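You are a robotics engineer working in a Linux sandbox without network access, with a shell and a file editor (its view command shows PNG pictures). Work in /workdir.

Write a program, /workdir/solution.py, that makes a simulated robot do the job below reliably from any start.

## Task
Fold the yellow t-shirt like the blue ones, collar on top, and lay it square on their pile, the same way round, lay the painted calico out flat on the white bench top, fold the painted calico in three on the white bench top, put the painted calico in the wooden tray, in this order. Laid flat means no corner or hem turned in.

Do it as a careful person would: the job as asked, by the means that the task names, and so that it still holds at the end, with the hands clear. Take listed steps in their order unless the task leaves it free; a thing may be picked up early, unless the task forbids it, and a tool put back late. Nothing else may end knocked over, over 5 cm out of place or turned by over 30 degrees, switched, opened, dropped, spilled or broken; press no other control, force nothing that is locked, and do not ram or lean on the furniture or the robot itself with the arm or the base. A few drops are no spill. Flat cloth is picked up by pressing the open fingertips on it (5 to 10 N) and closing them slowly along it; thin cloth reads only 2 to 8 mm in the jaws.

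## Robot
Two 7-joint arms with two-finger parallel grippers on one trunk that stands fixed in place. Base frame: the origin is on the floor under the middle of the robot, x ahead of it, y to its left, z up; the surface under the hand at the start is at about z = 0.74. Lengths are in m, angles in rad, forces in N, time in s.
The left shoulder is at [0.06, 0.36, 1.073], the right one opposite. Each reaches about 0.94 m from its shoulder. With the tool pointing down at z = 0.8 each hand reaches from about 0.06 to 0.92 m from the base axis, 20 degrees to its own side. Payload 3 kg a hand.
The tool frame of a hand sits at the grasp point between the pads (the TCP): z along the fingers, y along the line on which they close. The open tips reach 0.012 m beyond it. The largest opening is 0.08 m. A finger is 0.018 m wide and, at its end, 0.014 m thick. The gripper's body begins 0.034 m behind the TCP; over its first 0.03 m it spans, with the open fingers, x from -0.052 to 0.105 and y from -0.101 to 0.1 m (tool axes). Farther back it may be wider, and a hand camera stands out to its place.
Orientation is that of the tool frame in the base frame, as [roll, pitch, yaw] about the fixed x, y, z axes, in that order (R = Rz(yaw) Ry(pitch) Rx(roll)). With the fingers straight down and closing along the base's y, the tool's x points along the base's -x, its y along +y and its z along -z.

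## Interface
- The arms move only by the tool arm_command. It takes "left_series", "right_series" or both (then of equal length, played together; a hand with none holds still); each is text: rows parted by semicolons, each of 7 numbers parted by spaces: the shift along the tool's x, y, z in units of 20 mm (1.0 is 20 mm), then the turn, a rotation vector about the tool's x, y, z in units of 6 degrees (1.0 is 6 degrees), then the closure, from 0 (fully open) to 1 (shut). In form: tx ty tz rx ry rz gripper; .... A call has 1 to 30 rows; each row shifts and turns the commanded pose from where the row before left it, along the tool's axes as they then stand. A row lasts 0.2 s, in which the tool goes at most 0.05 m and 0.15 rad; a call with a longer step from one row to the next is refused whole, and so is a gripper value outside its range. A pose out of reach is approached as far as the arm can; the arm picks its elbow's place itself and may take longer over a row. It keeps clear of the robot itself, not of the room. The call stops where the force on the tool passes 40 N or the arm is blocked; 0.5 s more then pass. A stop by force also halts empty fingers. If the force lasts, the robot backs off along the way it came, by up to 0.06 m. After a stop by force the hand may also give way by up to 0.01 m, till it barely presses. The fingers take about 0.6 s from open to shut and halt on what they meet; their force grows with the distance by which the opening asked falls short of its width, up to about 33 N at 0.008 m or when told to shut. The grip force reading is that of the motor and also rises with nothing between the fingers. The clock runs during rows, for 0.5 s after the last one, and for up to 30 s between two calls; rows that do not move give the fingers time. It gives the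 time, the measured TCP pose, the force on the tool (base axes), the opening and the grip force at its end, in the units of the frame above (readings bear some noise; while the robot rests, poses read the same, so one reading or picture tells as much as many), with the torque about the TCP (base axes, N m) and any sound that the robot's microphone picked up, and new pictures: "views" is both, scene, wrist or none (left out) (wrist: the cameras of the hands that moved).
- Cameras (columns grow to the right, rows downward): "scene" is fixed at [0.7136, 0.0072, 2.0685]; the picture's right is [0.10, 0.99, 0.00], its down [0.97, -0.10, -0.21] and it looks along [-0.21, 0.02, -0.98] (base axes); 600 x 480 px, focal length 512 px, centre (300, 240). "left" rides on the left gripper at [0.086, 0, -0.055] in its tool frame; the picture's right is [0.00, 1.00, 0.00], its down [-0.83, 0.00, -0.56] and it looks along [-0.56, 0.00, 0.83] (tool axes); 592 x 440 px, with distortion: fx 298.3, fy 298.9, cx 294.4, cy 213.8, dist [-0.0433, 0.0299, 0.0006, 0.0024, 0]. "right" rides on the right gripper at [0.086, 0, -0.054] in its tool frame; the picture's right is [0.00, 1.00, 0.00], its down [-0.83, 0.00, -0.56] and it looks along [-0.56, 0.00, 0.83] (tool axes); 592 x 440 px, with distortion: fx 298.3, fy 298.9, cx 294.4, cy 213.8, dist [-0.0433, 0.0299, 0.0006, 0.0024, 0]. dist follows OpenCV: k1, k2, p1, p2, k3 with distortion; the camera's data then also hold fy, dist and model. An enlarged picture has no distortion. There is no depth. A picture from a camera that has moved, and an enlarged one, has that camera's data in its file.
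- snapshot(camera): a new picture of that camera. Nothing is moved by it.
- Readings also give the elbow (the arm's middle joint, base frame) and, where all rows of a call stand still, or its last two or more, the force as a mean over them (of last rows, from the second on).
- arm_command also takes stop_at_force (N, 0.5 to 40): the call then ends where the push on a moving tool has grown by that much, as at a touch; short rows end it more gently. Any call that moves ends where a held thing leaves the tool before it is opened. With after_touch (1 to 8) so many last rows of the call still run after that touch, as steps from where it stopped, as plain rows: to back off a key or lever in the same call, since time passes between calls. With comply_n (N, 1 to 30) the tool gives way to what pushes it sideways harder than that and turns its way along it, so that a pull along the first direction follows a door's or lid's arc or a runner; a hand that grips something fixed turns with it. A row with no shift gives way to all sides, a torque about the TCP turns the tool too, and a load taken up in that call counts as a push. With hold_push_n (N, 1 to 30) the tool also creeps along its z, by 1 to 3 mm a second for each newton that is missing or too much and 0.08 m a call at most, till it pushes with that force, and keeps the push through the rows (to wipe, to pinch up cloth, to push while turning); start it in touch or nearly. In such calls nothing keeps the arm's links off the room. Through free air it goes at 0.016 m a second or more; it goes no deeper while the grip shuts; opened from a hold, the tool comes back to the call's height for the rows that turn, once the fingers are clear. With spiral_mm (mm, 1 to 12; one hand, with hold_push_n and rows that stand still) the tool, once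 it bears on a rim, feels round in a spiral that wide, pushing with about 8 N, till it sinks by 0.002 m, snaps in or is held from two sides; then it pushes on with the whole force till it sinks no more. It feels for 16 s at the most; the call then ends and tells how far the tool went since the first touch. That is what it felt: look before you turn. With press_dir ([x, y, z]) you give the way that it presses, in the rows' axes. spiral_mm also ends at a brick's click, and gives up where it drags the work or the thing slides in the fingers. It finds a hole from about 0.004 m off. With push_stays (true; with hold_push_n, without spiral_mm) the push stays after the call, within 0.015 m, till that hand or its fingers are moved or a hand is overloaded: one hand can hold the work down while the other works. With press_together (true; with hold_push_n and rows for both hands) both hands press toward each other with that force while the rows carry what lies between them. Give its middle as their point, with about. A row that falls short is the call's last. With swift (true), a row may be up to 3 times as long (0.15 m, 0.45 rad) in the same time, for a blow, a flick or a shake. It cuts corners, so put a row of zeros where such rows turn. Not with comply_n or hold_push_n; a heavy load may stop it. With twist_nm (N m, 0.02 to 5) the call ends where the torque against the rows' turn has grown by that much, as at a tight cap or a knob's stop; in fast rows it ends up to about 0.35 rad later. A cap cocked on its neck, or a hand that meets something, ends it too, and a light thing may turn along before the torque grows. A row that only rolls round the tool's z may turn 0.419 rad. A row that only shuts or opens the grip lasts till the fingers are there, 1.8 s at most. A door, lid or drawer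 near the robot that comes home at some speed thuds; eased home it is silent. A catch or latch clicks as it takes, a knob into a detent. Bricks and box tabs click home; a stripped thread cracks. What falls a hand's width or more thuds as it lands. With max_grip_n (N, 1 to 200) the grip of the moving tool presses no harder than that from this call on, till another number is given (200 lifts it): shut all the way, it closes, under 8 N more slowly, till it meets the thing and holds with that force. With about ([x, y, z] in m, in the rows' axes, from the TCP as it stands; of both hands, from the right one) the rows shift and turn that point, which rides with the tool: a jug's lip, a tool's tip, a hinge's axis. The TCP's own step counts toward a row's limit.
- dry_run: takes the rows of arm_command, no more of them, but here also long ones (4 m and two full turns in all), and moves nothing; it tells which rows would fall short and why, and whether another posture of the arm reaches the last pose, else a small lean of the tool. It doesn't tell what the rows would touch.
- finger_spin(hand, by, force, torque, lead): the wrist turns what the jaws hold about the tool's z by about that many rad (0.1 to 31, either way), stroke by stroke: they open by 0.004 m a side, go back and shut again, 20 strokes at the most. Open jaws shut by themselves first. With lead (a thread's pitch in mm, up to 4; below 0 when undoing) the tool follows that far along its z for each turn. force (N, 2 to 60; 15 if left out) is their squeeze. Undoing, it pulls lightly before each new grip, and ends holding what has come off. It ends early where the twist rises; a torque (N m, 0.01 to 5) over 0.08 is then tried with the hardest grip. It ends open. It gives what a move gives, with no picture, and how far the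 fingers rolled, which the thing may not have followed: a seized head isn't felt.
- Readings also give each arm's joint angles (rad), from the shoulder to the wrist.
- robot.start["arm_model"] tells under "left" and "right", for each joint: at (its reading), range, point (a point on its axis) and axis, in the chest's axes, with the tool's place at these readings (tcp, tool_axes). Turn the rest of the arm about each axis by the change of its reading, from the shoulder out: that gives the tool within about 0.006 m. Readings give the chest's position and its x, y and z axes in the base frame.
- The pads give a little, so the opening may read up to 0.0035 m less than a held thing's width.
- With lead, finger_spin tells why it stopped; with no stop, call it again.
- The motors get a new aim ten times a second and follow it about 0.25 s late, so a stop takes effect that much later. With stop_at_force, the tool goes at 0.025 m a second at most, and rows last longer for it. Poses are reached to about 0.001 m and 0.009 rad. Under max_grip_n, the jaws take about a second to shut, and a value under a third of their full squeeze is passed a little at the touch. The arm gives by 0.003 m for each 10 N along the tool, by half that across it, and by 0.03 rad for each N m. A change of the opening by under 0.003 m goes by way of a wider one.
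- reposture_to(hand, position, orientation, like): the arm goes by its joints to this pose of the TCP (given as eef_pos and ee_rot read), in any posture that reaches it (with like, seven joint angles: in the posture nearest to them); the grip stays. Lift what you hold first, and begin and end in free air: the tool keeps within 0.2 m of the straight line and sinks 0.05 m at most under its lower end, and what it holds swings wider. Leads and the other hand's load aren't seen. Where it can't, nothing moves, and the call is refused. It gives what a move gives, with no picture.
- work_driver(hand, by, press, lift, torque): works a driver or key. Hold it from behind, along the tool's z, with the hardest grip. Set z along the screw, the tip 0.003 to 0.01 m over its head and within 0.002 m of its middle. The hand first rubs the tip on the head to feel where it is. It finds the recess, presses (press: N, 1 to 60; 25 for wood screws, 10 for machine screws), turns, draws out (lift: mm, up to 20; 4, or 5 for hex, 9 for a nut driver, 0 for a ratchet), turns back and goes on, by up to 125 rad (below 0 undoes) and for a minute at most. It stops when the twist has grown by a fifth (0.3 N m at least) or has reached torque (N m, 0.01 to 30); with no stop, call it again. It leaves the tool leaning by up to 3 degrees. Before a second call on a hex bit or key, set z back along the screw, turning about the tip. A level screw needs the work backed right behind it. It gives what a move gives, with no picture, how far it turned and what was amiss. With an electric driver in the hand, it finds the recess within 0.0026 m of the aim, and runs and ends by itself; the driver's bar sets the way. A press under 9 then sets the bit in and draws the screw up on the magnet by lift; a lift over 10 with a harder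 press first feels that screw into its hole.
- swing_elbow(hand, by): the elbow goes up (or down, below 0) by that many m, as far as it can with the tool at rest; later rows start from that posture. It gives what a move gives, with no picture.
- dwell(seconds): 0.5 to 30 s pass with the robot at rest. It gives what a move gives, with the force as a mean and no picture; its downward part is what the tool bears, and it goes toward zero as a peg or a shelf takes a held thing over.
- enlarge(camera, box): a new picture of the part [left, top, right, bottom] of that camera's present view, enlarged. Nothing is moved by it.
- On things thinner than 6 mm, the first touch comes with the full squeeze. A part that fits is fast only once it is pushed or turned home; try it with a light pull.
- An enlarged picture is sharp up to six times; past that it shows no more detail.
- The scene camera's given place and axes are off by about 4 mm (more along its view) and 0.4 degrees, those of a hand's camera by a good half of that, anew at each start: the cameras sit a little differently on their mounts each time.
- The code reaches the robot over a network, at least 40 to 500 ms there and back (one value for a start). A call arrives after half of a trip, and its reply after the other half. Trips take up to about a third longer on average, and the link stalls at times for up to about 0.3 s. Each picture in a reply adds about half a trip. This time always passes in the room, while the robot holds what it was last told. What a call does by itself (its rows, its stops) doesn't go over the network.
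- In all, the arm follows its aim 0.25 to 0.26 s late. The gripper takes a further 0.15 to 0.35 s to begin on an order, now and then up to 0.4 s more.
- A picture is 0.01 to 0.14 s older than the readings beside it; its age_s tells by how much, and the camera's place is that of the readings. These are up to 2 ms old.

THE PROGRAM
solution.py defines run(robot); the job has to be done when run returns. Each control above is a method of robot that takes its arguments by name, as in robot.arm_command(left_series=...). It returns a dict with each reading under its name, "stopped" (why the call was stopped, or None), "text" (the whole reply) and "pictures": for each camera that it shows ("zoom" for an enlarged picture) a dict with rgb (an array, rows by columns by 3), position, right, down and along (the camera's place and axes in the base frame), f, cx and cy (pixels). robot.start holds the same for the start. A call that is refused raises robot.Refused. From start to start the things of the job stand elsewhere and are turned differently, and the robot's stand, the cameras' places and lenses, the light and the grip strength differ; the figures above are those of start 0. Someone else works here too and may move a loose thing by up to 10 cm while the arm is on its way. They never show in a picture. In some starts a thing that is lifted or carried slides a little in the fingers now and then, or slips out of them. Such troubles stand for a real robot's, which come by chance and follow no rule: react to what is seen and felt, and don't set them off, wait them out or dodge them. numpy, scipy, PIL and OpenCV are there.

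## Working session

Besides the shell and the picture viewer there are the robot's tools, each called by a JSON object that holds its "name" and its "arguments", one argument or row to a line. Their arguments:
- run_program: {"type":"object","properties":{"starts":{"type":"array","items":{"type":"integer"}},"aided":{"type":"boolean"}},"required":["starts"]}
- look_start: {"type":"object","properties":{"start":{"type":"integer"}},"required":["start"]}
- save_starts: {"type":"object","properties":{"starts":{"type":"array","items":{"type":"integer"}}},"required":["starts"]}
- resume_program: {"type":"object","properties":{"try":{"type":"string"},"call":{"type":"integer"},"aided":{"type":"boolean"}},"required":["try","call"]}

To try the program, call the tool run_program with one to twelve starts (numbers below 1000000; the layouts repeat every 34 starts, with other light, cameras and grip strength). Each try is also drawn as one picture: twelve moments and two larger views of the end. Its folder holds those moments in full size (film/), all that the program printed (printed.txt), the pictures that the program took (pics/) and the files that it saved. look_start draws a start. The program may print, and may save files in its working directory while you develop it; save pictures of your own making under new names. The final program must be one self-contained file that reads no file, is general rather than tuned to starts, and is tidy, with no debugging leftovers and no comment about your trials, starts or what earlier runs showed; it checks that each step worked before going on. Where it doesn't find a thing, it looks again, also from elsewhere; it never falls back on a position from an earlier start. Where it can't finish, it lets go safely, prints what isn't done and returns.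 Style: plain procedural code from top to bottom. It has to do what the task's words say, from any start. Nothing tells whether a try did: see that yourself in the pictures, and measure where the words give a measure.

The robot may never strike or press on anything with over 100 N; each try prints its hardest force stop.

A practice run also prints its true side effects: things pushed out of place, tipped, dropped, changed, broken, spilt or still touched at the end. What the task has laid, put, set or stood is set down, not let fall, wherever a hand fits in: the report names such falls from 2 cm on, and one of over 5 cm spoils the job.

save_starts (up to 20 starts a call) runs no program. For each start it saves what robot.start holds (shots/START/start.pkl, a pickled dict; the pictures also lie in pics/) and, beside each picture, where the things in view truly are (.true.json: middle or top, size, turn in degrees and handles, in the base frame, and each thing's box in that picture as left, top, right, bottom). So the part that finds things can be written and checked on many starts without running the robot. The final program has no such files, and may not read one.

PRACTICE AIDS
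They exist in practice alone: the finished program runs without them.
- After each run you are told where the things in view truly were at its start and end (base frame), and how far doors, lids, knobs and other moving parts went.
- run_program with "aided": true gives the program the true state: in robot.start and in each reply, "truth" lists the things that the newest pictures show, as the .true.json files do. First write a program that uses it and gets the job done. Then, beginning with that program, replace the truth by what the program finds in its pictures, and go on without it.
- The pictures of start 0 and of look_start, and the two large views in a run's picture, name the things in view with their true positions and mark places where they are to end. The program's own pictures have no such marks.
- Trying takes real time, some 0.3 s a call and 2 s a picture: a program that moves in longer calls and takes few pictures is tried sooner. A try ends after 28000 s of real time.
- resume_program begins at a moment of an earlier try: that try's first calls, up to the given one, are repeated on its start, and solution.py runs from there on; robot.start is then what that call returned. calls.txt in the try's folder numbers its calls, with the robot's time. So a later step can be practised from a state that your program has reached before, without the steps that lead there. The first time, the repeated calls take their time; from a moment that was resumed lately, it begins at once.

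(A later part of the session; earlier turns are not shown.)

```bash
cd /workdir && sed -n 1,420p dev/final.py
```

```text
"""Folds the yellow t-shirt onto the blue pile, then spreads the calico, folds it in three and lays it in the tray.

Every step is look, act, look again. A hand's state is [x, y, z, yaw, lean x, lean y, closure] in m and degrees.
A thing is a dict with its outline's points, its middle, its axes u and v, and its length and width along them.
"""
import cv2
import numpy as np
from scipy.ndimage import distance_transform_edt, map_coordinates
from scipy.optimize import least_squares
from scipy.spatial.transform import Rotation

TABLE = 0.74
TOUCH = TABLE + 0.0145                  # the TCP's height with the fingertips on cloth
PILE_TOP = TABLE + 0.042
BENCH = (0.17, 1.0, -0.72, 0.84)        # the area that is searched: x from, to, y from, to
CALICO = (0.417, 0.267)                 # its size when flat

HANDS = ('left', 'right')
SIDE = {'left': 1, 'right': -1}
SHOULDER = {h: np.array([0.06, 0.36 * SIDE[h]]) for h in HANDS}
PARK = {h: np.array([0.35, 0.56 * SIDE[h], 1.25]) for h in HANDS}
ELBOW_UP = [-0.6, -0.62, 0.0, 2.2, 0.0, 1.57, -0.6]     # an arm's joints when it is parked
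REACH = 0.79                            # from a shoulder, with the fingers straight down
NEAREST = 0.312                         # the least x at which both hands work side by side
IN_LINE = 0.233                         # the least distance between two hands, one behind the other
X, Y = np.eye(2)

# Pinches across an edge: the inner finger stands `bite` inside it, the outer one `margin` outside.
SHIRT_EDGE = {'bite': 0.028, 'margin': 0.010, 'rows': 2}
SHIRT_FOLD = {'bite': 0.030, 'margin': 0.015, 'rows': 2, 'tilt': 8}
CALICO_EDGE = {'bite': 0.040, 'margin': 0.010, 'rows': 8}
ALL_LAYERS = {'bite': 0.060, 'margin': 0.015, 'rows': 7, 'tilt': 2}

# Strokes of the opening fingers, a row each: the part of the sweep that is done, and the rise.
LOW_STROKE = ((0, 0.0005), (0, 0.001), (0, 0.0015), (0, 0.002), (0.33, 0.003), (0.66, 0.004), (1, 0.008),
              (1.2, 0.025), (1.2, 0.06))
HIGH_STROKE = ((0, 0.0005), (0, 0.003), (0, 0.0055), (0, 0.008), (0.25, 0.008), (0.5, 0.008), (0.75, 0.008),
               (1, 0.01), (1.1, 0.023), (1.1, 0.06))

S = {}                                  # the robot, its last reply, the cameras' corrections, the pile and the tray


# ---------------------------------------------------------------------------------------------- plane geometry

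def unit(degrees):
    return np.array([np.cos(np.radians(degrees)), np.sin(np.radians(degrees))])


def angle(e):
    return np.degrees(np.arctan2(e[1], e[0]))


def perp(e):
    return np.array([-e[1], e[0]])


def turned(p, degrees):
    return p[0] * unit(degrees) + p[1] * perp(unit(degrees))


def farthest(points, direction):
    return points[np.argmax(points @ direction)]


def reach(hand, p):
    return np.linalg.norm(np.asarray(p)[:2] - SHOULDER[hand])


def box_of(points, u):
    """Fits a rectangle to the sides of an area given by its points, starting from the axis u."""
    for _ in range(3):
        axis = u
        uv = np.c_[points @ axis, points @ perp(axis)]
        sides, slopes, weights = [], [], []
        for k in (0, 1):
            across, along = uv[:, k], uv[:, 1 - k]
            first, last = np.percentile(along, [0.5, 99.5])
            cuts = {t: across[np.abs(along - t) < 0.002] for t in first + np.linspace(0.15, 0.85, 21) * (last - first)}
            t = np.array([t for t in cuts if len(cuts[t])])
            i, j = np.triu_indices(len(t), 3)
            for pick in (np.min, np.max):
                side = np.array([pick(cuts[x]) for x in t])
                wobble = np.std(side - np.polyval(np.polyfit(t, side, 1), t))
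                sides.append(np.median(side))
                slopes.append(np.median((side[j] - side[i]) / (t[j] - t[i])) * (1 if k else -1))
                weights.append((np.ptp(t) / (0.001 + wobble)) ** 2)
        u = unit(angle(axis) + np.degrees(np.average(slopes, weights=weights)))
    u0, u1, v0, v1 = sides
    return {'points': points, 'mid': (u0 + u1) / 2 * axis + (v0 + v1) / 2 * perp(axis), 'u': axis, 'v': perp(axis),
            'length': u1 - u0, 'width': v1 - v0}


def long_axis(points, near):
    _, (a, b), turn = cv2.minAreaRect(points.astype('f4'))
    axis = unit(turn + (90 if b > a else 0))
    return axis if axis @ near >= 0 else -axis


def inside(xy, thing, margin):
    d = xy - thing['mid']
    return np.maximum(abs(d @ thing['u']) - thing['length'] / 2, abs(d @ thing['v']) - thing['width'] / 2) < margin


def corner(thing, along_u, along_v):
    return farthest(thing['points'], along_u * thing['u'] + along_v * thing['v'])


def area(points):
    return len(points) * 1e-6


def is_rectangle(thing, length, width, slack):
    """Whether the thing has about that size, with nothing sticking out of it."""
    return (abs(thing['length'] - length) < slack and abs(thing['width'] - width) < slack
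            and inside(thing['points'], thing, slack).all())


# ---------------------------------------------------------------------------------------------- moving the arms

def tool(yaw, lean):
    """The tool's axes: fingers down and closing along y, turned by yaw, their tips then swung toward lean."""
    swing = Rotation.from_rotvec(np.radians([lean[1], -lean[0], 0.0]))
    return (swing * Rotation.from_euler('z', yaw, degrees=True)).as_matrix() @ np.diag([-1.0, 1.0, -1.0])


def yaw_along(direction, near):
    """The yaw next to `near` at which the fingers close along that direction."""
    yaw = angle(direction) - 90
    return yaw + 180 * np.round((near - yaw) / 180)


def closure(opening):
    return float(np.clip(1 - opening / 0.08, 0, 1))


def spot(p, z, yaw=0.0, grip=1.0, lean=(0, 0)):
    return np.r_[p[0], p[1], z, yaw, lean, grip]


def shifted(s, shift, rise=0.0):
    return s + np.r_[shift, rise, 0, 0, 0, 0]


def state(hand):
    axes = Rotation.from_euler('xyz', S['now'][hand + '_ee_rot']).as_matrix()
    z = axes[:, 2]
    lean = np.degrees(np.arccos(np.clip(-z[2], -1, 1))) * z[:2] / max(np.linalg.norm(z[:2]), 1e-9)
    yaw = -angle((tool(0, lean).T @ axes)[:2, 0])
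    q = S['now'][hand + '_joint angles']
    wound = SIDE[hand] * np.degrees(q[6] - q[0] - q[2])
    return np.r_[S['now'][hand + '_eef_pos'], yaw + 360 * np.round((wound - yaw) / 360), lean, S['grip'][hand]]


def gap(hand):
    return S['now'][hand + '_finger_gap']


def holds(hand):
    return S['grip'][hand] > 0.99 and gap(hand) > 0.0008


def series(states):
    axes = [tool(s[3], s[4:6]) for s in states]
    rows = [np.r_[a.T @ (t - s)[:3] / 0.02, np.degrees(Rotation.from_matrix(a.T @ b).as_rotvec()) / 6, t[6]]
            for s, t, a, b in zip(states, states[1:], axes, axes[1:])]
    return '; '.join(' '.join(f'{x:.4f}' for x in row) for row in rows)


def send(paths, **options):
    """Plays one state a row, splitting rows that are too long. Tells whether the hands got to the end."""
    full = {h: np.vstack([state(h), paths[h]]) for h in paths}
    steps = [np.diff(a, axis=0) for a in full.values()]
    need = np.max([np.maximum(np.linalg.norm(d[:, :3], axis=1) / 0.047, np.linalg.norm(d[:, 3:6], axis=1) / 8)
                   for d in steps], axis=0)
    parts = np.maximum(np.ceil(need), 1)
    t = np.concatenate([[0]] + [i + np.arange(1, n + 1) / n for i, n in enumerate(parts)])
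    full = {h: np.column_stack([np.interp(t, np.arange(len(a)), column) for column in a.T]) for h, a in full.items()}
    for i in range(0, len(t) - 1, 30):
        piece = {h: a[i:i + 31] for h, a in full.items()}
        S['now'] = S['robot'].arm_command(**{h + '_series': series(a) for h, a in piece.items()}, **options)
        S['grip'].update({h: a[-1, 6] for h, a in piece.items()})
        short = max(np.linalg.norm((state(h) - a[-1])[:3]) for h, a in piece.items())
        if S['now']['stopped'] or short > 0.015:
            return False
    return True


def plan(at, ways, step=0.045, settle=0):
    """Rows from the states `at` through the waypoints; each way bends round the arm's own shoulder."""
    paths = {h: [] for h in ways}
    for goals in zip(*ways.values()):
        goals = dict(zip(ways, goals))
        n = int(np.ceil(max(max(np.linalg.norm((goals[h] - at[h])[:3]) / step,
                                np.linalg.norm((goals[h] - at[h])[3:6]) / 7.5, 0.1) for h in ways)))
        for h in ways:
            rows = np.linspace(at[h], goals[h], n + 1)[1:]
            least = np.minimum(0.34, np.linspace(reach(h, at[h]), reach(h, goals[h]), n + 1)[1:, None])
            out = rows[:, :2] - SHOULDER[h]
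            rows[:, :2] = SHOULDER[h] + out * np.maximum(1, least / np.linalg.norm(out, axis=1, keepdims=True))
            paths[h] += list(rows)
        at = goals
    return {h: np.array(rows + [rows[-1]] * settle) for h, rows in paths.items()}


def move(ways, step=0.045, settle=0, **options):
    return send(plan({h: state(h) for h in ways}, ways, step, settle), **options)


def above(states):
    """The states raised clear of the bench, in easy reach, with two close hands drawn apart."""
    out = {h: np.r_[s[:2], max(s[2], 0.88), s[3:]] for h, s in states.items()}
    if len(out) == 2:
        d = (out['left'] - out['right'])[:2]
        for h in out:
            out[h][:2] += SIDE[h] / 2 * (max(0, 0.33 / np.linalg.norm(d) - 1) * d + max(0, 0.13 - d[1]) * Y)
    for h, s in out.items():
        s[:2] = SHOULDER[h] + (s[:2] - SHOULDER[h]) * np.clip(reach(h, s), 0.36, 0.78) / reach(h, s)
    return out


def ready(hand, s, x=0.45):
    """The waypoint between the parking place and the state s."""
    return spot((x, 0.30 * SIDE[hand]), 0.95, 0.7 * s[3], s[6])


def approach(goals):
    """For a far goal a parked arm first reaches straight out, or its shoulder may wind up to the joint's end."""
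    over = above(goals)
    first = {h: ready(h, s, 0.45 if reach(h, s) < 0.5 else 0.7) if state(h)[2] > 1.12 else over[h]
             for h, s in goals.items()}
    return move({h: [first[h], over[h], goals[h]] for h in goals}, settle=2)


def park():
    """Takes the hands out of the scene camera's view, together or one by one, and brings the elbows back up."""
    for hands in (HANDS, ['right'], ['left'], ['right']):
        busy = {h: state(h) for h in hands if np.linalg.norm(state(h)[:3] - PARK[h]) > 0.03}
        if busy:
            over = above(busy)
            risen = {h: np.r_[s[:2], max(s[2], 0.82), s[3:]] for h, s in busy.items()} if hands == HANDS else over
            move({h: [risen[h], over[h], ready(h, s), np.r_[PARK[h], 0, 0, 0, s[6]]] for h, s in busy.items()})
    for h in HANDS:
        if np.linalg.norm(state(h)[:3] - PARK[h]) > 0.03 or abs(S['now'][h + '_joint angles'][2]) > 1.0:
            S['now'] = S['robot'].reposture_to(hand=h, position=PARK[h].tolist(), orientation=[np.pi, 0, np.pi],
                                               like=ELBOW_UP)


# ---------------------------------------------------------------------------------------------- seeing

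def project(pic, points):
    d = np.asarray(points, float) - np.asarray(pic['position'])
    depth = d @ np.asarray(pic['along'])
    x, y = (d @ np.asarray(pic[k]) / np.maximum(depth, 1e-3) for k in ('right', 'down'))
    if pic['camera'] in HANDS:
        k1, k2, p1, p2, k3 = pic['dist']
        x, y = np.clip(x, -2, 2), np.clip(y, -2, 2)
        r2 = x * x + y * y
        s = 1 + r2 * (k1 + r2 * (k2 + r2 * k3))
        x, y = x * s + 2 * p1 * x * y + p2 * (r2 + 2 * x * x), y * s + p1 * (r2 + 2 * y * y) + 2 * p2 * x * y
    return pic['cx'] + pic['f'] * x, pic['cy'] + pic.get('fy', pic['f']) * y, depth


def snapshot(camera):
    return dict(S['robot'].snapshot(camera=camera)['pictures'][camera], camera=camera)


def enlarged(scene, box):
    u, v, _ = project(scene, [[x, y, TABLE] for x in box[:2] for y in box[2:]])
    height, width = scene['rgb'].shape[:2]
    part = [int(max(0, u.min())), int(max(0, v.min())), int(min(width, u.max())), int(min(height, v.max()))]
    return dict(S['robot'].enlarge(camera='scene', box=part)['pictures']['zoom'], camera='scene')


def hand_survey():
    """The bench as the hand cameras see it from its two ends and from nearer the middle."""
    pics = []
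    for y in (0.72, 0.42, 0.16):
        move({h: [spot((0.55, y * SIDE[h]), 1.15, -90 * SIDE[h], 0)] for h in HANDS}, settle=2)
        pics += [snapshot(h) for h in HANDS]
    return pics


def sample(pic, xy, z):
    """The colours at the places xy at height z, as log ratios against the white bench (warmer: the bench near by)."""
    on_hand = pic['camera'] in HANDS
    seen_at = xy if on_hand else xy @ S['warp'][:, :2].T + S['warp'][:, 2]
    u, v, depth = project(pic, np.dstack([seen_at, np.full(xy.shape[:2], z)]))
    height, width = pic['rgb'].shape[:2]
    above_fingers = 0.62 * height if on_hand else height - 1
    ok = (depth > 0.02) & (u > 1) & (u < width - 1) & (v > 1) & (v < above_fingers)
    rgb = cv2.remap(np.ascontiguousarray(pic['rgb']), (u - 0.5).astype('f4'), (v - 0.5).astype('f4'),
                    cv2.INTER_LINEAR, borderMode=cv2.BORDER_REPLICATE)
    r, g, b = np.log(cv2.GaussianBlur(rgb.astype('f4'), (0, 0), 1.0) + 6).transpose(2, 0, 1)
    red, warm = r - g - S['white'][pic['camera']][0], g - b - S['white'][pic['camera']][1]
    plain = ok & (np.abs(warm) < 0.06) & (np.abs(red) < 0.1)
    level = np.percentile(g[plain], 75) if plain.sum() > 20 else np.median(g)
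    tint = cv2.blur(warm * plain, (201, 201)) / (cv2.blur(plain.astype('f4'), (201, 201)) + 0.02)
    return {'xy': xy, 'ok': ok, 'red': red, 'warm': warm, 'warmer': warm - tint, 'light': g - level,
            'depth': np.where(ok, depth, 9)}


def top_view(pics, box, z=TABLE + 0.002):
    """The box seen from straight above, a pixel to the mm, each place taken from the nearest camera that shows it."""
    xy = np.dstack(np.meshgrid(np.arange(box[0], box[1], 0.001), np.arange(box[2], box[3], 0.001), indexing='ij'))
    view = sample(pics[0], xy, z)
    for pic in pics[1:]:
        other = sample(pic, xy, z)
        nearer = other['depth'] < view['depth']
        for key in view:
            view[key][nearer] = other[key][nearer]
    return view


def is_yellow(view):
    return view['ok'] & (view['warm'] > 0.44) & (view['red'] > -0.01) & (view['red'] < 0.42 * view['warm'] - 0.023)


def is_blue(view):
    return view['ok'] & (view['red'] < -0.22) & (view['warm'] < -0.08)


def is_wood(view):
    brown = (view['warm'] > 0.22) & (view['red'] > np.maximum(0.13, 0.42 * view['warm']))
    return view['ok'] & brown & (view['light'] > -1.6)


def is_coloured(view):
    return view['ok'] & ((np.abs(view['warmer']) > 0.068) | (np.abs(view['red']) > 0.2)) & (view['light'] > -0.95)


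def is_cream(view):
    return (view['warmer'] > 0.08) & (view['warmer'] < 0.26) & (view['light'] > -0.45) & (np.abs(view['red']) < 0.12)


def morph(mask, operation, size):
    return cv2.morphologyEx(mask.astype('u1'), operation, np.ones((size, size))) > 0


def blob(mask, opening, weight=None):
    """The largest part of a mask, or that with the most weight, its holes filled."""
    opened, empty = morph(mask, cv2.MORPH_OPEN, opening).astype('u1'), np.zeros(mask.shape, 'u1')
    outlines = cv2.findContours(opened, cv2.RETR_EXTERNAL, cv2.CHAIN_APPROX_NONE)[0]
    parts = [cv2.drawContours(empty.copy(), [o], -1, 1, -1) > 0 for o in outlines if cv2.contourArea(o) > 1000]
    return max(parts, key=lambda part: (part if weight is None else weight[part]).sum(), default=empty > 0)


def hull(mask):
    filled = mask.astype('u1')
    if mask.any():
        cv2.fillConvexPoly(filled, cv2.convexHull(cv2.findNonZero(filled)), 1)
    return filled > 0


def block_points(pics, box, test, top, opening):
    """The footprint of the largest dark block of a colour: what its outlines at its foot and at its top share."""
    shared = True
    for z in (TABLE + 0.004, top):
        view = top_view(pics, box, z)
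        shared = shared & hull(blob(test(view), opening, -view['light'] * test(view)))
    return view['xy'][shared]


def pile_points(pics, box):
    return block_points(pics, box, is_blue, PILE_TOP - 0.004, 7)


def tray_points(pics, box):
    return block_points(pics, box, is_wood, TABLE + 0.025, 9)


def shirt_points(pics, box):
    view = top_view(pics, box)
    return view['xy'][blob(is_yellow(view), 7)]


def packet_points(pics, box, base=TABLE):
    """The folded shirt, together with its print, which reaches round the fold."""
    view = top_view(pics, box, base + 0.008)
    warm = morph(view['ok'] & (view['warm'] > 0.35), cv2.MORPH_CLOSE, 15)
    return view['xy'][hull(blob(warm, 7, is_yellow(view)))]


def laid_packet_points(pics, box):
    return packet_points(pics, box, PILE_TOP)


def calico_points(pics, box):
    view = top_view(pics, box)
    shirt = blob(is_yellow(view), 7)
    mask = is_coloured(view) & ~inside(view['xy'], S['pile'], 0.02) & ~inside(view['xy'], S['tray'], 0.008)
    if shirt.sum() > 15000:
        mask &= ~morph(shirt, cv2.MORPH_DILATE, 13)
    mask = morph(morph(mask, cv2.MORPH_OPEN, 3), cv2.MORPH_CLOSE, 5)
    return view['xy'][blob(blob(mask, 1, is_cream(view)), 9)]


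def stowed_calico_points(pics, box):
    view = top_view(pics, box, TABLE + 0.012)
    mask = is_coloured(view) & ~is_wood(view) & inside(view['xy'], S['tray'], 0.06)
    return view['xy'][blob(mask, 15, inside(view['xy'], S['tray'], 0))]


def look(points_of, name, least=0.02):
    """The points that a thing covers: from the scene camera, at a second go, else from the hand cameras."""
    park()
    for _ in range(2):
        scene = snapshot('scene')
        points = points_of([scene], BENCH)
        if area(points) > least:
            (x0, y0), (x1, y1) = points.min(0) - 0.07, points.max(0) + 0.07
            closer = points_of([enlarged(scene, (x0, x1, y0, y1))], (x0, x1, y0, y1))
            return closer if area(closer) > 0.8 * area(points) else points
    points = points_of(hand_survey(), BENCH)
    park()
    if area(points) < least:
        raise RuntimeError(f'{name} is nowhere to be seen')
    return points


def find_pile_and_tray():
```

```bash
cd /workdir && sed -n 420,760p dev/final.py
```

```text
def find_pile_and_tray():
    S['pile'] = box_of(look(pile_points, 'the blue pile', 0.03), X)
    points = look(tray_points, 'the tray', 0.06)
    S['tray'] = box_of(points, long_axis(points, X))


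def follow(key, points_of):
    """Takes over the new place of the pile or the tray if a picture shows the whole of it somewhere else."""
    old, points = S[key], points_of([snapshot('scene')], BENCH)
    if area(points) > 0.8 * area(old['points']):
        new = box_of(points, old['u'])
        same_size = max(abs(new[k] - old[k]) for k in ('length', 'width')) < 0.01
        if same_size and np.linalg.norm(new['mid'] - old['mid']) > 0.012:
            S[key] = new


def edge_shift(pic, p, normal, z):
    """How far beyond p a hand camera shows the step from warm cloth to white bench; None if it shows none there."""
    out, side = np.arange(-0.042, 0.036, 0.001), np.arange(-0.009, 0.0095, 0.001)
    view = sample(pic, p + out[:, None, None] * normal + side[None, :, None] * perp(normal), z)
    warm, red = np.median(view['warm'], axis=1), np.median(view['red'], axis=1)
    drops = np.zeros(len(out))
    for i in range(6, len(out) - 9):
        drop, beyond = warm[i - 5:i].mean() - warm[i:i + 5].mean(), slice(i + 3, i + 9)
        if -0.12 < warm[beyond].min() and warm[beyond].max() < 0.13 + 0.6 * drop and abs(red[beyond]).max() < 0.25:
            drops[i] = drop
    return out[np.argmax(drops)] - 0.0005 if drops.max() > 0.055 and view['ok'].mean() > 0.9 else None


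def calibrate_cameras():
    """Takes each camera's white from the bench, and fits the scene camera's view of the shirt to the hand cameras'."""
    box = (0.19, 0.88, -0.28, 0.56)
    move({h: [spot((0.45, 0.22 * SIDE[h]), 1.08, 0, 0)] for h in HANDS}, settle=2)
    hand_pics = [snapshot(h) for h in HANDS]
    park()
    scene = enlarged(snapshot('scene'), box)
    for pic in hand_pics + [scene]:
        for cast in (0.3, 0.08):
            view = top_view([pic], (0.33, 0.85, -0.25, 0.45))
            plain = view['ok'] & (np.abs(view['warm']) < cast) & (np.abs(view['red']) < cast)
            if plain.sum() > 2000:
                plain &= view['light'] > np.percentile(view['light'][plain], 90) - 0.3
                S['white'][pic['camera']] += [np.median(view[k][plain]) for k in ('red', 'warm')]

    rim = []
    for view in (top_view([pic], box) for pic in hand_pics):
        shirt = blob(is_yellow(view), 7)
        seen = cv2.erode(view['ok'].astype('u1'), np.ones((9, 9)), borderValue=0) > 0
        rim += list(view['xy'][shirt & ~morph(shirt, cv2.MORPH_ERODE, 3) & seen][::3])
    view = top_view([scene], box)
    shirt = blob(is_yellow(view), 7)
    if len(rim) < 50 or not shirt.any():
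        return
    rim, mid = np.array(rim), view['xy'][shirt].mean(0)
    distance = np.where(shirt, 1 - distance_transform_edt(shirt), distance_transform_edt(~shirt))

    def warp(p):
        linear = np.array([[1 + p[2], -p[3]], [p[3], 1 + p[2]]])
        return np.c_[linear, mid - linear @ mid + p[:2]]

    def misfit(p):
        pixels = (rim @ warp(p)[:, :2].T + warp(p)[:, 2] - [box[0], box[2]]) * 1000
        d = map_coordinates(distance, pixels.T, order=1, mode='nearest') - p[4]
        return np.r_[np.sign(d) * np.sqrt(np.log1p((d / 3) ** 2) * 60 / len(d)), p[2] / 0.003, p[3] / 0.005, p[4]]

    fit = least_squares(misfit, np.zeros(5), x_scale=[0.001, 0.001, 0.003, 0.003, 1]).x
    if np.linalg.norm(fit[:2]) < 0.03:
        S['warp'] = warp(fit)


# ---------------------------------------------------------------------------------------------- handling cloth

def touch_down(goals, thick):
    """Lowers the hands to just above the cloth. Returns the still rows in which they then press, or None."""
    move({h: [s] for h, s in goals.items()}, step=0.02, stop_at_force=8)
    if any(np.linalg.norm((state(h) - s)[:3]) > 0.01 for h, s in goals.items()):
        return None
    return {h: [state(h)] * (7 + int(thick / 0.003)) for h in goals}


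def press_along(at, places, thick, opening):
    """Presses the fingertips on the cloth (at: hand -> place, yaw) and takes them through places (hand -> the like)."""
    goals = {h: spot(p, TOUCH + thick + 0.002, yaw, closure(opening)) for h, (p, yaw) in at.items()}
    if approach({h: shifted(s, (0, 0), 0.04) for h, s in goals.items()}):
        rows = touch_down(goals, thick)
        if rows:
            send({h: np.array(rows[h] + [np.r_[p, rows[h][0][2], yaw, rows[h][0][4:]] for p, yaw in places[h]])
                  for h in at}, hold_push_n=4)


def slide(at, pivot, legs, thick=0.004, opening=0.06):
    """Slides the cloth over the bench; each leg gives the pivot's shift and the turn, counted from the start."""
    marks = np.array([[0, 0, 0]] + [np.r_[shift, turn] for shift, turn in legs], float)
    radius = max(np.linalg.norm(p - pivot) for p, _ in at.values())
    steps = []
    for a, b in zip(marks, marks[1:]):
        way, turn = np.linalg.norm((b - a)[:2]), abs(b - a)[2]
        rows = int(np.ceil(max((way + radius * np.radians(turn)) / 0.018, turn / 7.5, 2)))
        steps += list(np.linspace(a, b, rows + 1)[1:])
    places = {h: [(pivot + s[:2] + turned(p - pivot, s[2]), yaw + s[2]) for s in steps] for h, (p, yaw) in at.items()}
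    press_along(at, places, thick, opening)


def let_go(ahead, sweep=0.025, stroke=LOW_STROKE):
    """Opens the fingers and brushes the part that they held down flat, toward `ahead`, before they rise."""
    send({h: np.array([shifted(np.r_[state(h)[:6], closure(0.03)], d * sweep * part, rise) for part, rise in stroke])
          for h, d in ahead.items()})


def pinch(at, wary, bite, margin, rows, tilt=0, thick=0.0, least_gap=0.0):
    """Pinches the cloth across its edge (at: hand -> point on the edge, outward normal, yaw to keep near).

    The hand cameras correct the points. If they show the edge gone, a wary pinch is given up for a new look.
    A pinch that has missed the cloth, or some of its layers (least_gap), is let go again.
    """
    grip = closure(bite + margin)
    goals = {h: spot(p + n * (margin - bite) / 2, TOUCH + thick + 0.003, yaw_along(n, yaw), grip, -tilt * n)
             for h, (p, n, yaw) in at.items()}
    if not approach({h: shifted(s, (0, 0), 0.047) for h, s in goals.items()}):
        return False
    seen = {h: edge_shift(snapshot(h), p, n, TABLE + 0.002 + thick / 3) for h, (p, n, _) in at.items()}
    shifts = {h: d for h, d in seen.items() if d is not None and abs(d) < 0.018}
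    if wary and not shifts:
        return False
    still = touch_down({h: shifted(s, shifts.get(h, 0) * at[h][1]) for h, s in goals.items()}, thick)
    if not still:
        return False
    shut = {h: np.r_[still[h][0][:6], 1] for h in at}
    if not send({h: np.vstack([still[h], np.linspace(still[h][0], shut[h], rows + 1)[1:]]) for h in at}, hold_push_n=7):
        send({h: np.array([state(h)] * 2) for h in at})
    if all(holds(h) and gap(h) > least_gap for h in at):
        return True
    let_go({h: n for h, (_, n, _) in at.items()}, sweep=0.015)
    return False


def carry(legs):
    """Plays legs of rows with cloth in the fingers and tells whether it got there.

    Where a hand loses it or is stopped, a last leg that is well along is finished; else the cloth is taken back.
    """
    trail = {h: [shifted(state(h), (0, 0), 0.003)] for h in legs[0]}
    for leg in legs:
        if send(leg) and all(holds(h) for h in leg):
            trail = {h: trail[h] + list(leg[h]) for h in leg}
            continue
        off = sum(np.linalg.norm((leg[h] - state(h))[:, :3], axis=1) for h in leg)
        row = int(np.argmin(off))
        if leg is legs[-1] and row > 0.55 * len(off):
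            send({h: leg[h][row:] for h in leg})
            return True
        send({h: np.array(trail[h] + list(leg[h][:row]))[::-1] for h in leg})
        return False
    return True


def fold_over(at, normal, flaps, land, sweep=0.025, stroke=LOW_STROKE, rows=14):
    """Turns pinched edges over a crease that lies `flaps` (hand -> distance) behind the fingers, and lets go."""
    arcs, ahead = {}, {}
    between = np.mean([state(h)[:2] for h in at], axis=0)
    for h, (_, n, _) in at.items():
        s = state(h)
        ahead[h] = n - 2 * (n @ normal) * normal
        turn = yaw_along(ahead[h], s[3]) - s[3]
        end = s[:2] - 2 * flaps[h] * normal
        lean = np.interp(reach(h, end), [0.68, 0.82], [0, 12]) * (end - SHOULDER[h]) / reach(h, end)
        wrists_apart = 4 * (between - s[:2]) / max(np.linalg.norm(between - s[:2]), 0.01)
        t = np.linspace(0, 1, rows + 1)[1:]
        heights = s[2] + 0.002 + (TOUCH + land - s[2]) * t + 0.58 * flaps[h] * np.sin(np.pi * t)
        arcs[h] = np.array([spot(s[:2] + (end - s[:2]) * part, z, s[3] + turn * part, 1,
                                 lean * part + wrists_apart * min(1, 5 * part))
                            for part, z in zip((1 - np.cos(np.pi * t)) / 2, heights)])
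    if carry([arcs]):
        let_go(ahead, sweep, stroke)
    else:
        let_go({h: n for h, (_, n, _) in at.items()})


def peel(hands, normal, length, ahead=0.7, lean=0):
    """Rows that lift a pinched end, while moving that part of the length ahead, till the cloth hangs free."""
    at = {h: state(h) for h in hands}
    return {h: np.array([spot(s[:2] - normal * length * min(ahead, ahead * 1.15 * t), s[2] + (length + 0.06) * t, s[3],
                              1, normal * lean * min(1, 1.6 * t)) for t in np.linspace(0, 1, 15)[1:]])
            for h, s in at.items()}


# ---------------------------------------------------------------------------------------------- the shirt

def look_at_shirt():
    """The shirt, with the axes and the size of its body's lower part and the middle of its hem."""
    points, u = look(shirt_points, 'the yellow shirt'), X
    for _ in range(4):
        body = box_of(points[points @ u < (points @ u).min() + 0.22], u)
        u = body['u']
    return dict(body, points=points, hem=body['mid'] - body['length'] / 2 * u)


def hem_line():
    """The x at which the hem is both on the bench, like the pile, and near enough for the far end to be reached."""
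    return max(NEAREST, S['pile']['mid'][0] - 0.135)


def sticking_out(shirt, side, crease):
    """Pinches for the hem corner and the sleeve on that side, if they lie beyond the crease."""
    u, out = shirt['u'], side * shirt['v']
    upper = shirt['points'][(shirt['points'] - shirt['hem']) @ u > 0.22]
    cuff = 0.85 * out - 0.53 * u
    at = {'right': (corner(shirt, -1, side) + 0.022 * u, out, 0),
          'left': (farthest(upper, out) - 0.022 * side * perp(-cuff), cuff, 0)}
    return {h: at[h] for h in at if at[h][0] @ out - crease > 0.04}


def fold_left_side(shirt, half, keep):
    """Folds the left side in to `keep` from the middle. The shirt is first slid to where the right hand gets at it."""
    for attempt in range(6):
        u, v = shirt['u'], shirt['v']
        hem = shirt['hem'] + (half - shirt['width'] / 2) * v
        crease = hem @ v + keep
        at = sticking_out(shirt, 1, crease)
        if not at:
            return shirt
        push = (hem_line() - hem[0]) * X * (hem[0] < NEAREST - 0.02)
        beyond = reach('right', hem + 0.022 * u + half * v + push) - REACH
        if attempt < 3 and (push.any() or beyond > 0.005):
            turn = np.degrees((beyond + 0.005) / 0.35) if beyond > 0 else 0
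            slide({'right': (hem + 0.1 * u, 0), 'left': (hem + 0.37 * u, 0)}, hem + 0.37 * u, [(push, turn)])
        elif pinch(at, attempt < 2, **SHIRT_EDGE):
            fold_over(at, v, {h: at[h][0] @ v - crease - SHIRT_EDGE['bite'] for h in at}, 0.0065)
        shirt = look_at_shirt()
    raise RuntimeError('its left side stays open')


def fold_right_side(shirt, sleeve, keep):
    """Draws the shirt away from the pile till its right sleeve lies free, then folds that side in."""
    for attempt in range(7):
        u, v = shirt['u'], shirt['v']
        hem = shirt['hem'] + (shirt['width'] / 2 - keep) * v
        crease = keep - hem @ v
        at = sticking_out(shirt, -1, crease)
        if not at:
            return
        covered = len(at) == 2 and (hem - farthest(shirt['points'], -v)) @ v < sleeve - 0.015
        if attempt == 0 or attempt < 3 and covered:
            shift = (hem_line() - hem[0]) * X + (0.035 if attempt else 0.06) * Y
            on_body = {'right': (hem + 0.09 * u - 0.02 * v, 0), 'left': (hem + 0.37 * u - 0.06 * v, 0)}
            slide(on_body, hem, [(shift, -angle(u))])
        elif pinch(at, attempt < 2, **SHIRT_EDGE):
            fold_over(at, -v, {h: -at[h][0] @ v - crease - SHIRT_EDGE['bite'] for h in at}, 0.0065)
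        shirt = look_at_shirt()
    raise RuntimeError('its right side stays open')


def end_pinches(cloth, end):
    """Pinches for both hands, back to back, at the near (-1) or far (1) end of the folded shirt."""
    n = end * cloth['u']
    return {h: (cloth['mid'] + n * cloth['length'] / 2 + SIDE[h] * 0.068 * cloth['v'], n, -90 * SIDE[h]) for h in HANDS}


def fold_hem_to_collar(lane):
    """Brings the strip into the lane and folds it in half. Returns the packet and the strip's length."""
    length = 0
    for attempt in range(7):
        strip = box_of(look(shirt_points, 'the yellow shirt'), X)
        mid, u = strip['mid'], strip['u']
        length = max(length, np.ptp(strip['points'] @ u))
        if strip['length'] < 0.65 * length:
            return strip, length
        shift = np.array([hem_line() + strip['length'] / 2, lane]) - mid
        if attempt < 3 and (np.abs(shift).max() > 0.015 or abs(angle(u)) > 5):
            slide({h: (mid + SIDE[h] * 0.14 * u, 0) for h in HANDS}, mid, [(shift, -angle(u))], thick=0.006)
            continue
        at = end_pinches(strip, -1)
        if pinch(at, attempt < 2, thick=0.004, **SHIRT_EDGE):
            # The hem goes a little past the collar, as the pinch that lifts the packet draws it back.
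            flap = length / 2 + 0.006 - SHIRT_EDGE['bite']
            fold_over(at, -u, {h: flap for h in at}, 0.016, rows=18)
    raise RuntimeError('its hem could not be folded up')


def look_at_packet(length):
    packet = box_of(look(packet_points, 'the yellow shirt'), X)
    if not is_rectangle(packet, length / 2, S['pile']['width'], 0.045):
        raise RuntimeError('it has come out of its folds')
    return packet


def turn_packet(packet, length, lane):
    """Turns the packet half round, so that lifting it by its fold and draping it brings the collar on top, far end."""
    goal = np.array([0.48, lane])
    shift = goal - packet['mid']
    slide({'right': (packet['mid'], -45)}, packet['mid'], [(shift, 0), (shift, 184 - angle(packet['u']))], 0.012, 0.08)
    if abs(state('right')[3] - 139 + angle(packet['u'])) > 30:
        raise RuntimeError('it could not be turned round')
    return look_at_packet(length)


def over_pile(hand, along, z):
    """The state of a hand that holds the shirt's fold over the pile; it leans where that helps its reach."""
    pile = S['pile']
    p = pile['mid'] + along * pile['u'] + (SIDE[hand] * 0.068 + 0.003) * pile['v']
    if hand == 'left':
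        lean = (0, -np.interp(reach(hand, pile['mid'] + 0.123 * pile['u']), [0.7, 0.88], [8, 25]))
    else:
        lean = (-np.interp(reach(hand, p), [0.19, 0.38], [30, 0]), 0)
    return spot(p, z, yaw_along(pile['u'], -90 * SIDE[hand]), 1, lean)


def drape_on_pile(packet):
    """Lifts the pinched packet and lays it on the pile, collar end first. Tells whether it got there."""
    follow('pile', pile_points)
    far, near, u = 0.138, -0.072, S['pile']['u']
    lean = -over_pile('right', near, 1)[4]
    low = PILE_TOP + 0.026 + np.interp(lean, [10, 30], [0, 0.008])
    lift = peel(HANDS, packet['u'], 0.21)
    across = plan({h: lift[h][-1] for h in HANDS}, {h: [over_pile(h, far, 1.02)] for h in HANDS}, 0.03, 8)
    down = {h: np.array([over_pile(h, far + (near - far) * t, low + 0.185 * (1 - t ** 1.25))
                         for t in np.linspace(0, 1, 18)]) for h in HANDS}
    if not carry([lift, across, down]):
        let_go({h: packet['u'] for h in HANDS})
        return False
    paths = {}
    for h in HANDS:
        s = np.r_[state(h)[:6], closure(0.035)]
        rows = [s] * 4
        for rise in (0.004, 0.008, 0.02, 0.05, 0.09):
            back = min(1, rise / 0.01)
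            rows.append(shifted(s, -0.018 * back * u, rise))
            if h == 'right':        # its wrist has to keep off its shoulder
                rows[-1] += np.r_[0.02 * lean * rise * u, 0, 0, -min(6, 30 - lean) * back, 0, 0]
        paths[h] = np.array(rows)
    send(paths)
    return True


def fold_and_stack_shirt():
    shirt = look_at_shirt()
    half, keep = shirt['width'] / 2, S['pile']['width'] / 2 - 0.003
    sleeve = (farthest(shirt['points'], shirt['v']) - shirt['hem']) @ shirt['v']
    shirt = fold_left_side(shirt, half, keep)
    fold_right_side(shirt, sleeve, keep)
```

```bash
cd /workdir && sed -n 760,1100p dev/final.py
```

```text
    calico_end = look(calico_points, 'the calico')[:, 1].max()
    lane = min(max(0.04, S['pile']['mid'][1] + 0.26, calico_end + keep + 0.01), 0.12)
    packet, length = fold_hem_to_collar(lane)
    packet = turn_packet(packet, length, lane)

    for attempt in range(5):
        held = pinch(end_pinches(packet, 1), attempt == 0, thick=0.012, least_gap=0.0045 * (attempt < 3), **SHIRT_FOLD)
        if held and drape_on_pile(packet):
            break
        packet = look_at_packet(length)
    else:
        raise RuntimeError('the folded shirt could not be lifted')
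    laid, pile = box_of(look(laid_packet_points, 'the yellow shirt'), S['pile']['u']), S['pile']
    square = np.linalg.norm(laid['mid'] - pile['mid']) < 0.04 and abs(angle(laid['u']) - angle(pile['u'])) < 15
    if not square or not is_rectangle(laid, length / 2, pile['width'], 0.05):
        raise RuntimeError("it doesn't lie square on the pile")


# ---------------------------------------------------------------------------------------------- the calico

def look_at_calico():
    """The calico; its axis u points to the left and v toward the robot."""
    return box_of(look(calico_points, 'the calico'), Y)


def free_span():
    """The y from and to which the bench is free between the pile and the tray."""
    return S['pile']['points'][:, 1].max(), S['tray']['points'][:, 1].min()


def work_place():
    """Where the flat calico's middle should lie: its right edge a hand's breadth from the pile, clear of the tray."""
    right, left = free_span()
    y = min(max(0.05, right + 0.105 + CALICO[0] / 2), left - 0.02 - CALICO[0] / 2)
    return np.array([hem_line() + 0.045 + CALICO[1] / 2, y])


def is_flat(cloth):
    """Whether the calico has its full size and all four corners."""
    diagonals = [np.linalg.norm(corner(cloth, 1, j) - corner(cloth, -1, -j)) for j in (1, -1)]
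    return (cloth['length'] > CALICO[0] - 0.011 and cloth['width'] > CALICO[1] - 0.014
            and area(cloth['points']) > 0.93 * CALICO[0] * CALICO[1] and min(diagonals) > np.hypot(*CALICO) - 0.025)


def slide_calico(cloth, goal):
    """Slides the calico round the pile to the goal. While the left hand can't reach it, the right one pulls it."""
    mid, u, v = cloth['mid'], cloth['u'], cloth['v']
    thick = 0.0 if is_flat(cloth) else 0.008
    turn, shift = 90 - angle(u), goal - mid
    at = {h: (mid + SIDE[h] * 0.11 * u + 0.04 * v, -90 * SIDE[h]) for h in HANDS}
    if reach('left', at['left'][0]) > REACH or mid[1] < -0.17:
        p = mid + 0.38 * cloth['length'] * u + 0.04 * v
        farthest_y = SHOULDER['right'][1] + np.sqrt(max(REACH ** 2 - (p[0] - SHOULDER['right'][0]) ** 2, 0))
        slide({'right': (p, 0)}, p, [(min(shift[1], farthest_y - p[1]) * Y, turn)], thick)
    else:
        past_pile = max(free_span()[0] + 0.03 + cloth['length'] / 2 - mid[1], 0)
        slide(at, mid, [(past_pile * Y, turn), (shift, turn)], thick)


def stretch(cloth, edge):
    """Strokes the calico taut between the two corners of its near (1) or far (-1) edge."""
    at = {h: corner(cloth, SIDE[h], edge) - 0.03 * SIDE[h] * cloth['u'] - 0.045 * edge * cloth['v'] for h in HANDS}
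    line = at['left'] - at['right']
    stroke = line * max((CALICO[0] - 0.048) / np.linalg.norm(line) - 1, 0.02) / 2
    yaw = {h: yaw_along(cloth['v'], -90 * SIDE[h]) for h in HANDS}
    places = {h: [(at[h] + SIDE[h] * stroke * t, yaw[h]) for t in np.linspace(0, 1, 9)] for h in HANDS}
    press_along({h: (at[h], yaw[h]) for h in HANDS}, places, 0.003, 0.03)


def hang_out(cloth, goal):
    """Lifts the calico by its near corners, so that it hangs open, and drapes it on the bench again."""
    at = {h: (corner(cloth, SIDE[h], 1) - 0.025 * SIDE[h] * cloth['u'], cloth['v'], -90 * SIDE[h]) for h in HANDS}
    if pinch(at, False, **CALICO_EDGE):
        half = min(CALICO[0] / 2 - 0.025, 0.56 * np.linalg.norm(at['left'][0] - at['right'][0]))
        lift = peel(HANDS, cloth['v'], CALICO[1] - 0.04)
        way = [(goal + (0.15 - 0.245 * t) * X, TOUCH + 0.004 + 0.23 * (1 - t ** 1.2)) for t in np.linspace(0, 1, 18)]
        down = {h: np.array([spot(p + SIDE[h] * half * Y, z, -90 * SIDE[h]) for p, z in way]) for h in HANDS}
        top = {h: [shifted(down[h][0], (0, 0), 0.03)] for h in HANDS}
        across = plan({h: lift[h][-1] for h in HANDS}, top, 0.025, 4)
        carry([lift, across, down])
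        let_go({h: -X for h in HANDS}, sweep=0.035)


def lay_calico_flat():
    remedies = ['stretch', 'hang out', 'stretch', 'hang out']
    for _ in range(12):
        cloth, goal = look_at_calico(), work_place()
        if np.linalg.norm(cloth['mid'] - goal) > 0.03 or abs(angle(cloth['u']) - 90) > 8:
            slide_calico(cloth, goal)
        elif is_flat(cloth):
            return cloth
        elif not remedies:
            break
        elif remedies.pop(0) == 'stretch':
            stretch(cloth, 1)
            stretch(look_at_calico(), -1)
        else:
            hang_out(cloth, goal)
    raise RuntimeError("it doesn't come to lie flat")


def fold_calico_end(cloth, end, flap, wary):
    """Folds the left (1) or right (-1) end over by `flap`, or first slides the calico to where both hands get at it."""
    mid, u, n = cloth['mid'], cloth['u'], end * cloth['u']
    corners = {h: corner(cloth, end, -SIDE[h]) for h in HANDS}
    inset = min(0.017, ((corners['right'] - corners['left']) @ cloth['v'] - IN_LINE) / 2)
    at = {h: (corners[h] + SIDE[h] * inset * cloth['v'], n, 0) for h in HANDS}
    right, left = free_span()
    y = [p[1] for p in corners.values()]
    if end == 1:
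        shift = -max(0, max(y) + 0.035 - left, 1.1 * (reach('right', at['right'][0] - 0.015 * n) - REACH))
    else:
        shift = max(0, right + 0.09 - min(y))
    if abs(shift) > 0.004:
        on_cloth = {h: (mid + SIDE[h] * 0.09 * u, -90 * SIDE[h]) for h in HANDS}
        slide(on_cloth, mid, [((shift - 0.01 * end) * Y, 0)], 0.002)
    elif pinch(at, wary, **CALICO_EDGE):
        crease = mid @ n + cloth['length'] / 2 - flap
        flaps = {h: at[h][0] @ n - crease - CALICO_EDGE['bite'] - 0.003 for h in at}
        if end == 1:        # the fingers have to clear the first crease, or they drag the whole packet along
            fold_over(at, n, flaps, 0.006, 0.055, HIGH_STROKE)
        else:
            fold_over(at, n, flaps, 0.004, 0.035)


def curled_edge(cloth, floor):
    """Where paint shows on the folded calico: there its top flap is turned back."""
    (x0, y0), (x1, y1) = cloth['points'].min(0) - 0.03, cloth['points'].max(0) + 0.03
    view = top_view([enlarged(snapshot('scene'), (x0, x1, y0, y1))], (x0, x1, y0, y1), floor + 0.008)
    paint = morph(view['ok'] & inside(view['xy'], cloth, 0.015) & (view['red'] < -0.15), cv2.MORPH_OPEN, 3)
    return view['xy'][paint & ~inside(view['xy'], S['pile'], 0.02)]


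def smooth_flap(cloth, toward, floor, limit=np.inf):
    """Strokes a turned-back edge of the top flap over again, no farther than `limit`. Tells whether it lies flat."""
    along = perp(toward)
    for height in (0.017, 0.014, 0.011, None):
        paint = curled_edge(cloth, floor)
        if area(paint) < 0.0002 or height is None:
            return area(paint) < 0.0002
        first = np.percentile(paint @ toward, 5) - 0.04
        places = [first * toward + (np.mean(paint @ along) + d) * along for d in np.linspace(-0.15, 0.15, 61)]
        easy = [p for p in places if 0.3 < reach('left', p) < REACH + 0.01] or places
        p = min(easy, key=lambda p: np.linalg.norm(p - places[30]))
        s = spot(p, floor + 0.012 + height, yaw_along(along, -90), 0)
        stroke = min(0.1, limit - first) * toward
        if approach({'left': shifted(s, (0, 0), 0.03)}):
            move({'left': [s, shifted(s, stroke), shifted(s, stroke, 0.03)]}, step=0.012)
        park()


def fold_calico_in_three(cloth):
    third = cloth['length'] / 3
    for attempt in range(9):
        if cloth['length'] > 2.4 * third:
            cloth = cloth if is_flat(cloth) else lay_calico_flat()
            fold_calico_end(cloth, -1, third - 0.007, attempt == 0)
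        elif cloth['length'] > 1.4 * third:
            fold_calico_end(cloth, 1, cloth['length'] / 2 + 0.003, attempt == 1)
        elif is_rectangle(cloth, third, CALICO[1], 0.045):
            smooth_flap(cloth, -cloth['u'], TABLE)
            return look_at_calico()
        else:
            break
        cloth = look_at_calico()
    raise RuntimeError("its folds didn't come out right")


def over_tray(along, z, lean):
    """The left hand's state over the tray. It leans outward to keep off the wall, and inward near its own shoulder."""
    tray = S['tray']
    p = tray['mid'] + along * tray['u']
    lean -= np.interp(reach('left', p), [0.19, 0.36], [25, 0])
    return spot(p, z, yaw_along(tray['u'], -90), 1, lean * tray['u'])


def drape_in_tray(cloth):
    """Lifts the pinched calico and lays it in the tray, far end first. Tells whether it got there."""
    follow('tray', tray_points)
    hang = cloth['width'] - ALL_LAYERS['bite']
    far = cloth['width'] / 2 - 0.002
    lean = np.interp(reach('left', over_tray(far, 1, 0)), [0.66, 0.78], [0, 35])
    lift = peel(['left'], cloth['v'], hang, 1.1, 20)        # from past its far end, so that its sides don't curl under
    across = plan({'left': lift['left'][-1]}, {'left': [over_tray(far, TOUCH + hang + 0.07, lean)]}, 0.025, 7)
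    down = {'left': np.array([over_tray(far - (hang + 0.008) * t, TOUCH + 0.011 + (hang + 0.012) * (1 - t),
                                        lean * max(0, 1 - 2 * t)) for t in np.linspace(0, 1, 20)])}
    if carry([lift, across, down]):
        let_go({'left': -S['tray']['u']}, sweep=0.035)
        return True
    let_go({'left': cloth['v']}, sweep=0.035)
    return False


def put_calico_in_tray(cloth):
    size = cloth['length'], cloth['width']
    for attempt in range(6):
        end = cloth['mid'] + cloth['width'] / 2 * cloth['v']
        if end[0] < hem_line() or reach('left', end) < 0.3:
            slide({'left': (cloth['mid'], 0)}, cloth['mid'], [(0.05 * X, 0)])
        elif pinch({'left': (end, cloth['v'], -90)}, attempt == 0, thick=0.003,
                   least_gap=0.0034 if attempt < 3 else 0.0027, **ALL_LAYERS) and drape_in_tray(cloth):
            break
        cloth = look_at_calico()
        if not is_rectangle(cloth, *size, 0.045):
            raise RuntimeError('it has come out of its folds')
    else:
        raise RuntimeError('it could not be lifted')

    for attempt in range(3):
        points = look(tray_points, 'the tray', 0.06)
        tray = S['tray'] = box_of(points, S['tray']['u'])
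        stowed = box_of(look(stowed_calico_points, 'the calico', 0.015), tray['u'])
        if attempt == 2 or inside(stowed['points'], tray, -0.01).mean() > 0.995:
            break
        turn = angle(tray['u']) - angle(stowed['u'])
        slide({'left': (stowed['mid'], 0)}, stowed['mid'], [(tray['mid'] - stowed['mid'], turn)], 0.009)
    if inside(stowed['points'], tray, 0).mean() < 0.97:
        raise RuntimeError("it hangs over the tray's rim")
    if not smooth_flap(tray, -tray['v'], TABLE + 0.005, tray['width'] / 2 - 0.028 - tray['mid'] @ tray['v']):
        raise RuntimeError('it lies there, but an edge of it stays turned back')


# ---------------------------------------------------------------------------------------------- the job

def let_go_safely():
    """Sets down whatever is in the fingers, opens them and takes the hands away."""
    full = [h for h in HANDS if holds(h)]
    if full:
        move({h: [np.r_[state(h)[:2], TOUCH + 0.01, state(h)[3:]]] for h in full}, step=0.02, stop_at_force=4)
        let_go({h: X for h in full}, sweep=0)
    park()


def run(robot):
    S.update(robot=robot, now=robot.start, grip={h: closure(robot.start[h + '_finger_gap']) for h in HANDS},
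             warp=np.eye(2, 3), white={camera: np.array([0.09, 0.16]) for camera in HANDS + ('scene',)})
    steps = ['fold the yellow shirt and lay it on the pile', 'lay the calico flat', 'fold the calico in three',
             'put the calico in the tray']
    try:
        calibrate_cameras()
        find_pile_and_tray()
        fold_and_stack_shirt()
        steps.pop(0)
        cloth = lay_calico_flat()
        steps.pop(0)
        cloth = fold_calico_in_three(cloth)
        steps.pop(0)
        put_calico_in_tray(cloth)
        print('Done.')
    except (RuntimeError, robot.Refused) as trouble:
        print(f'Not done: {steps[0]} ({trouble})', *steps[1:], sep='; ')
        let_go_safely()
```

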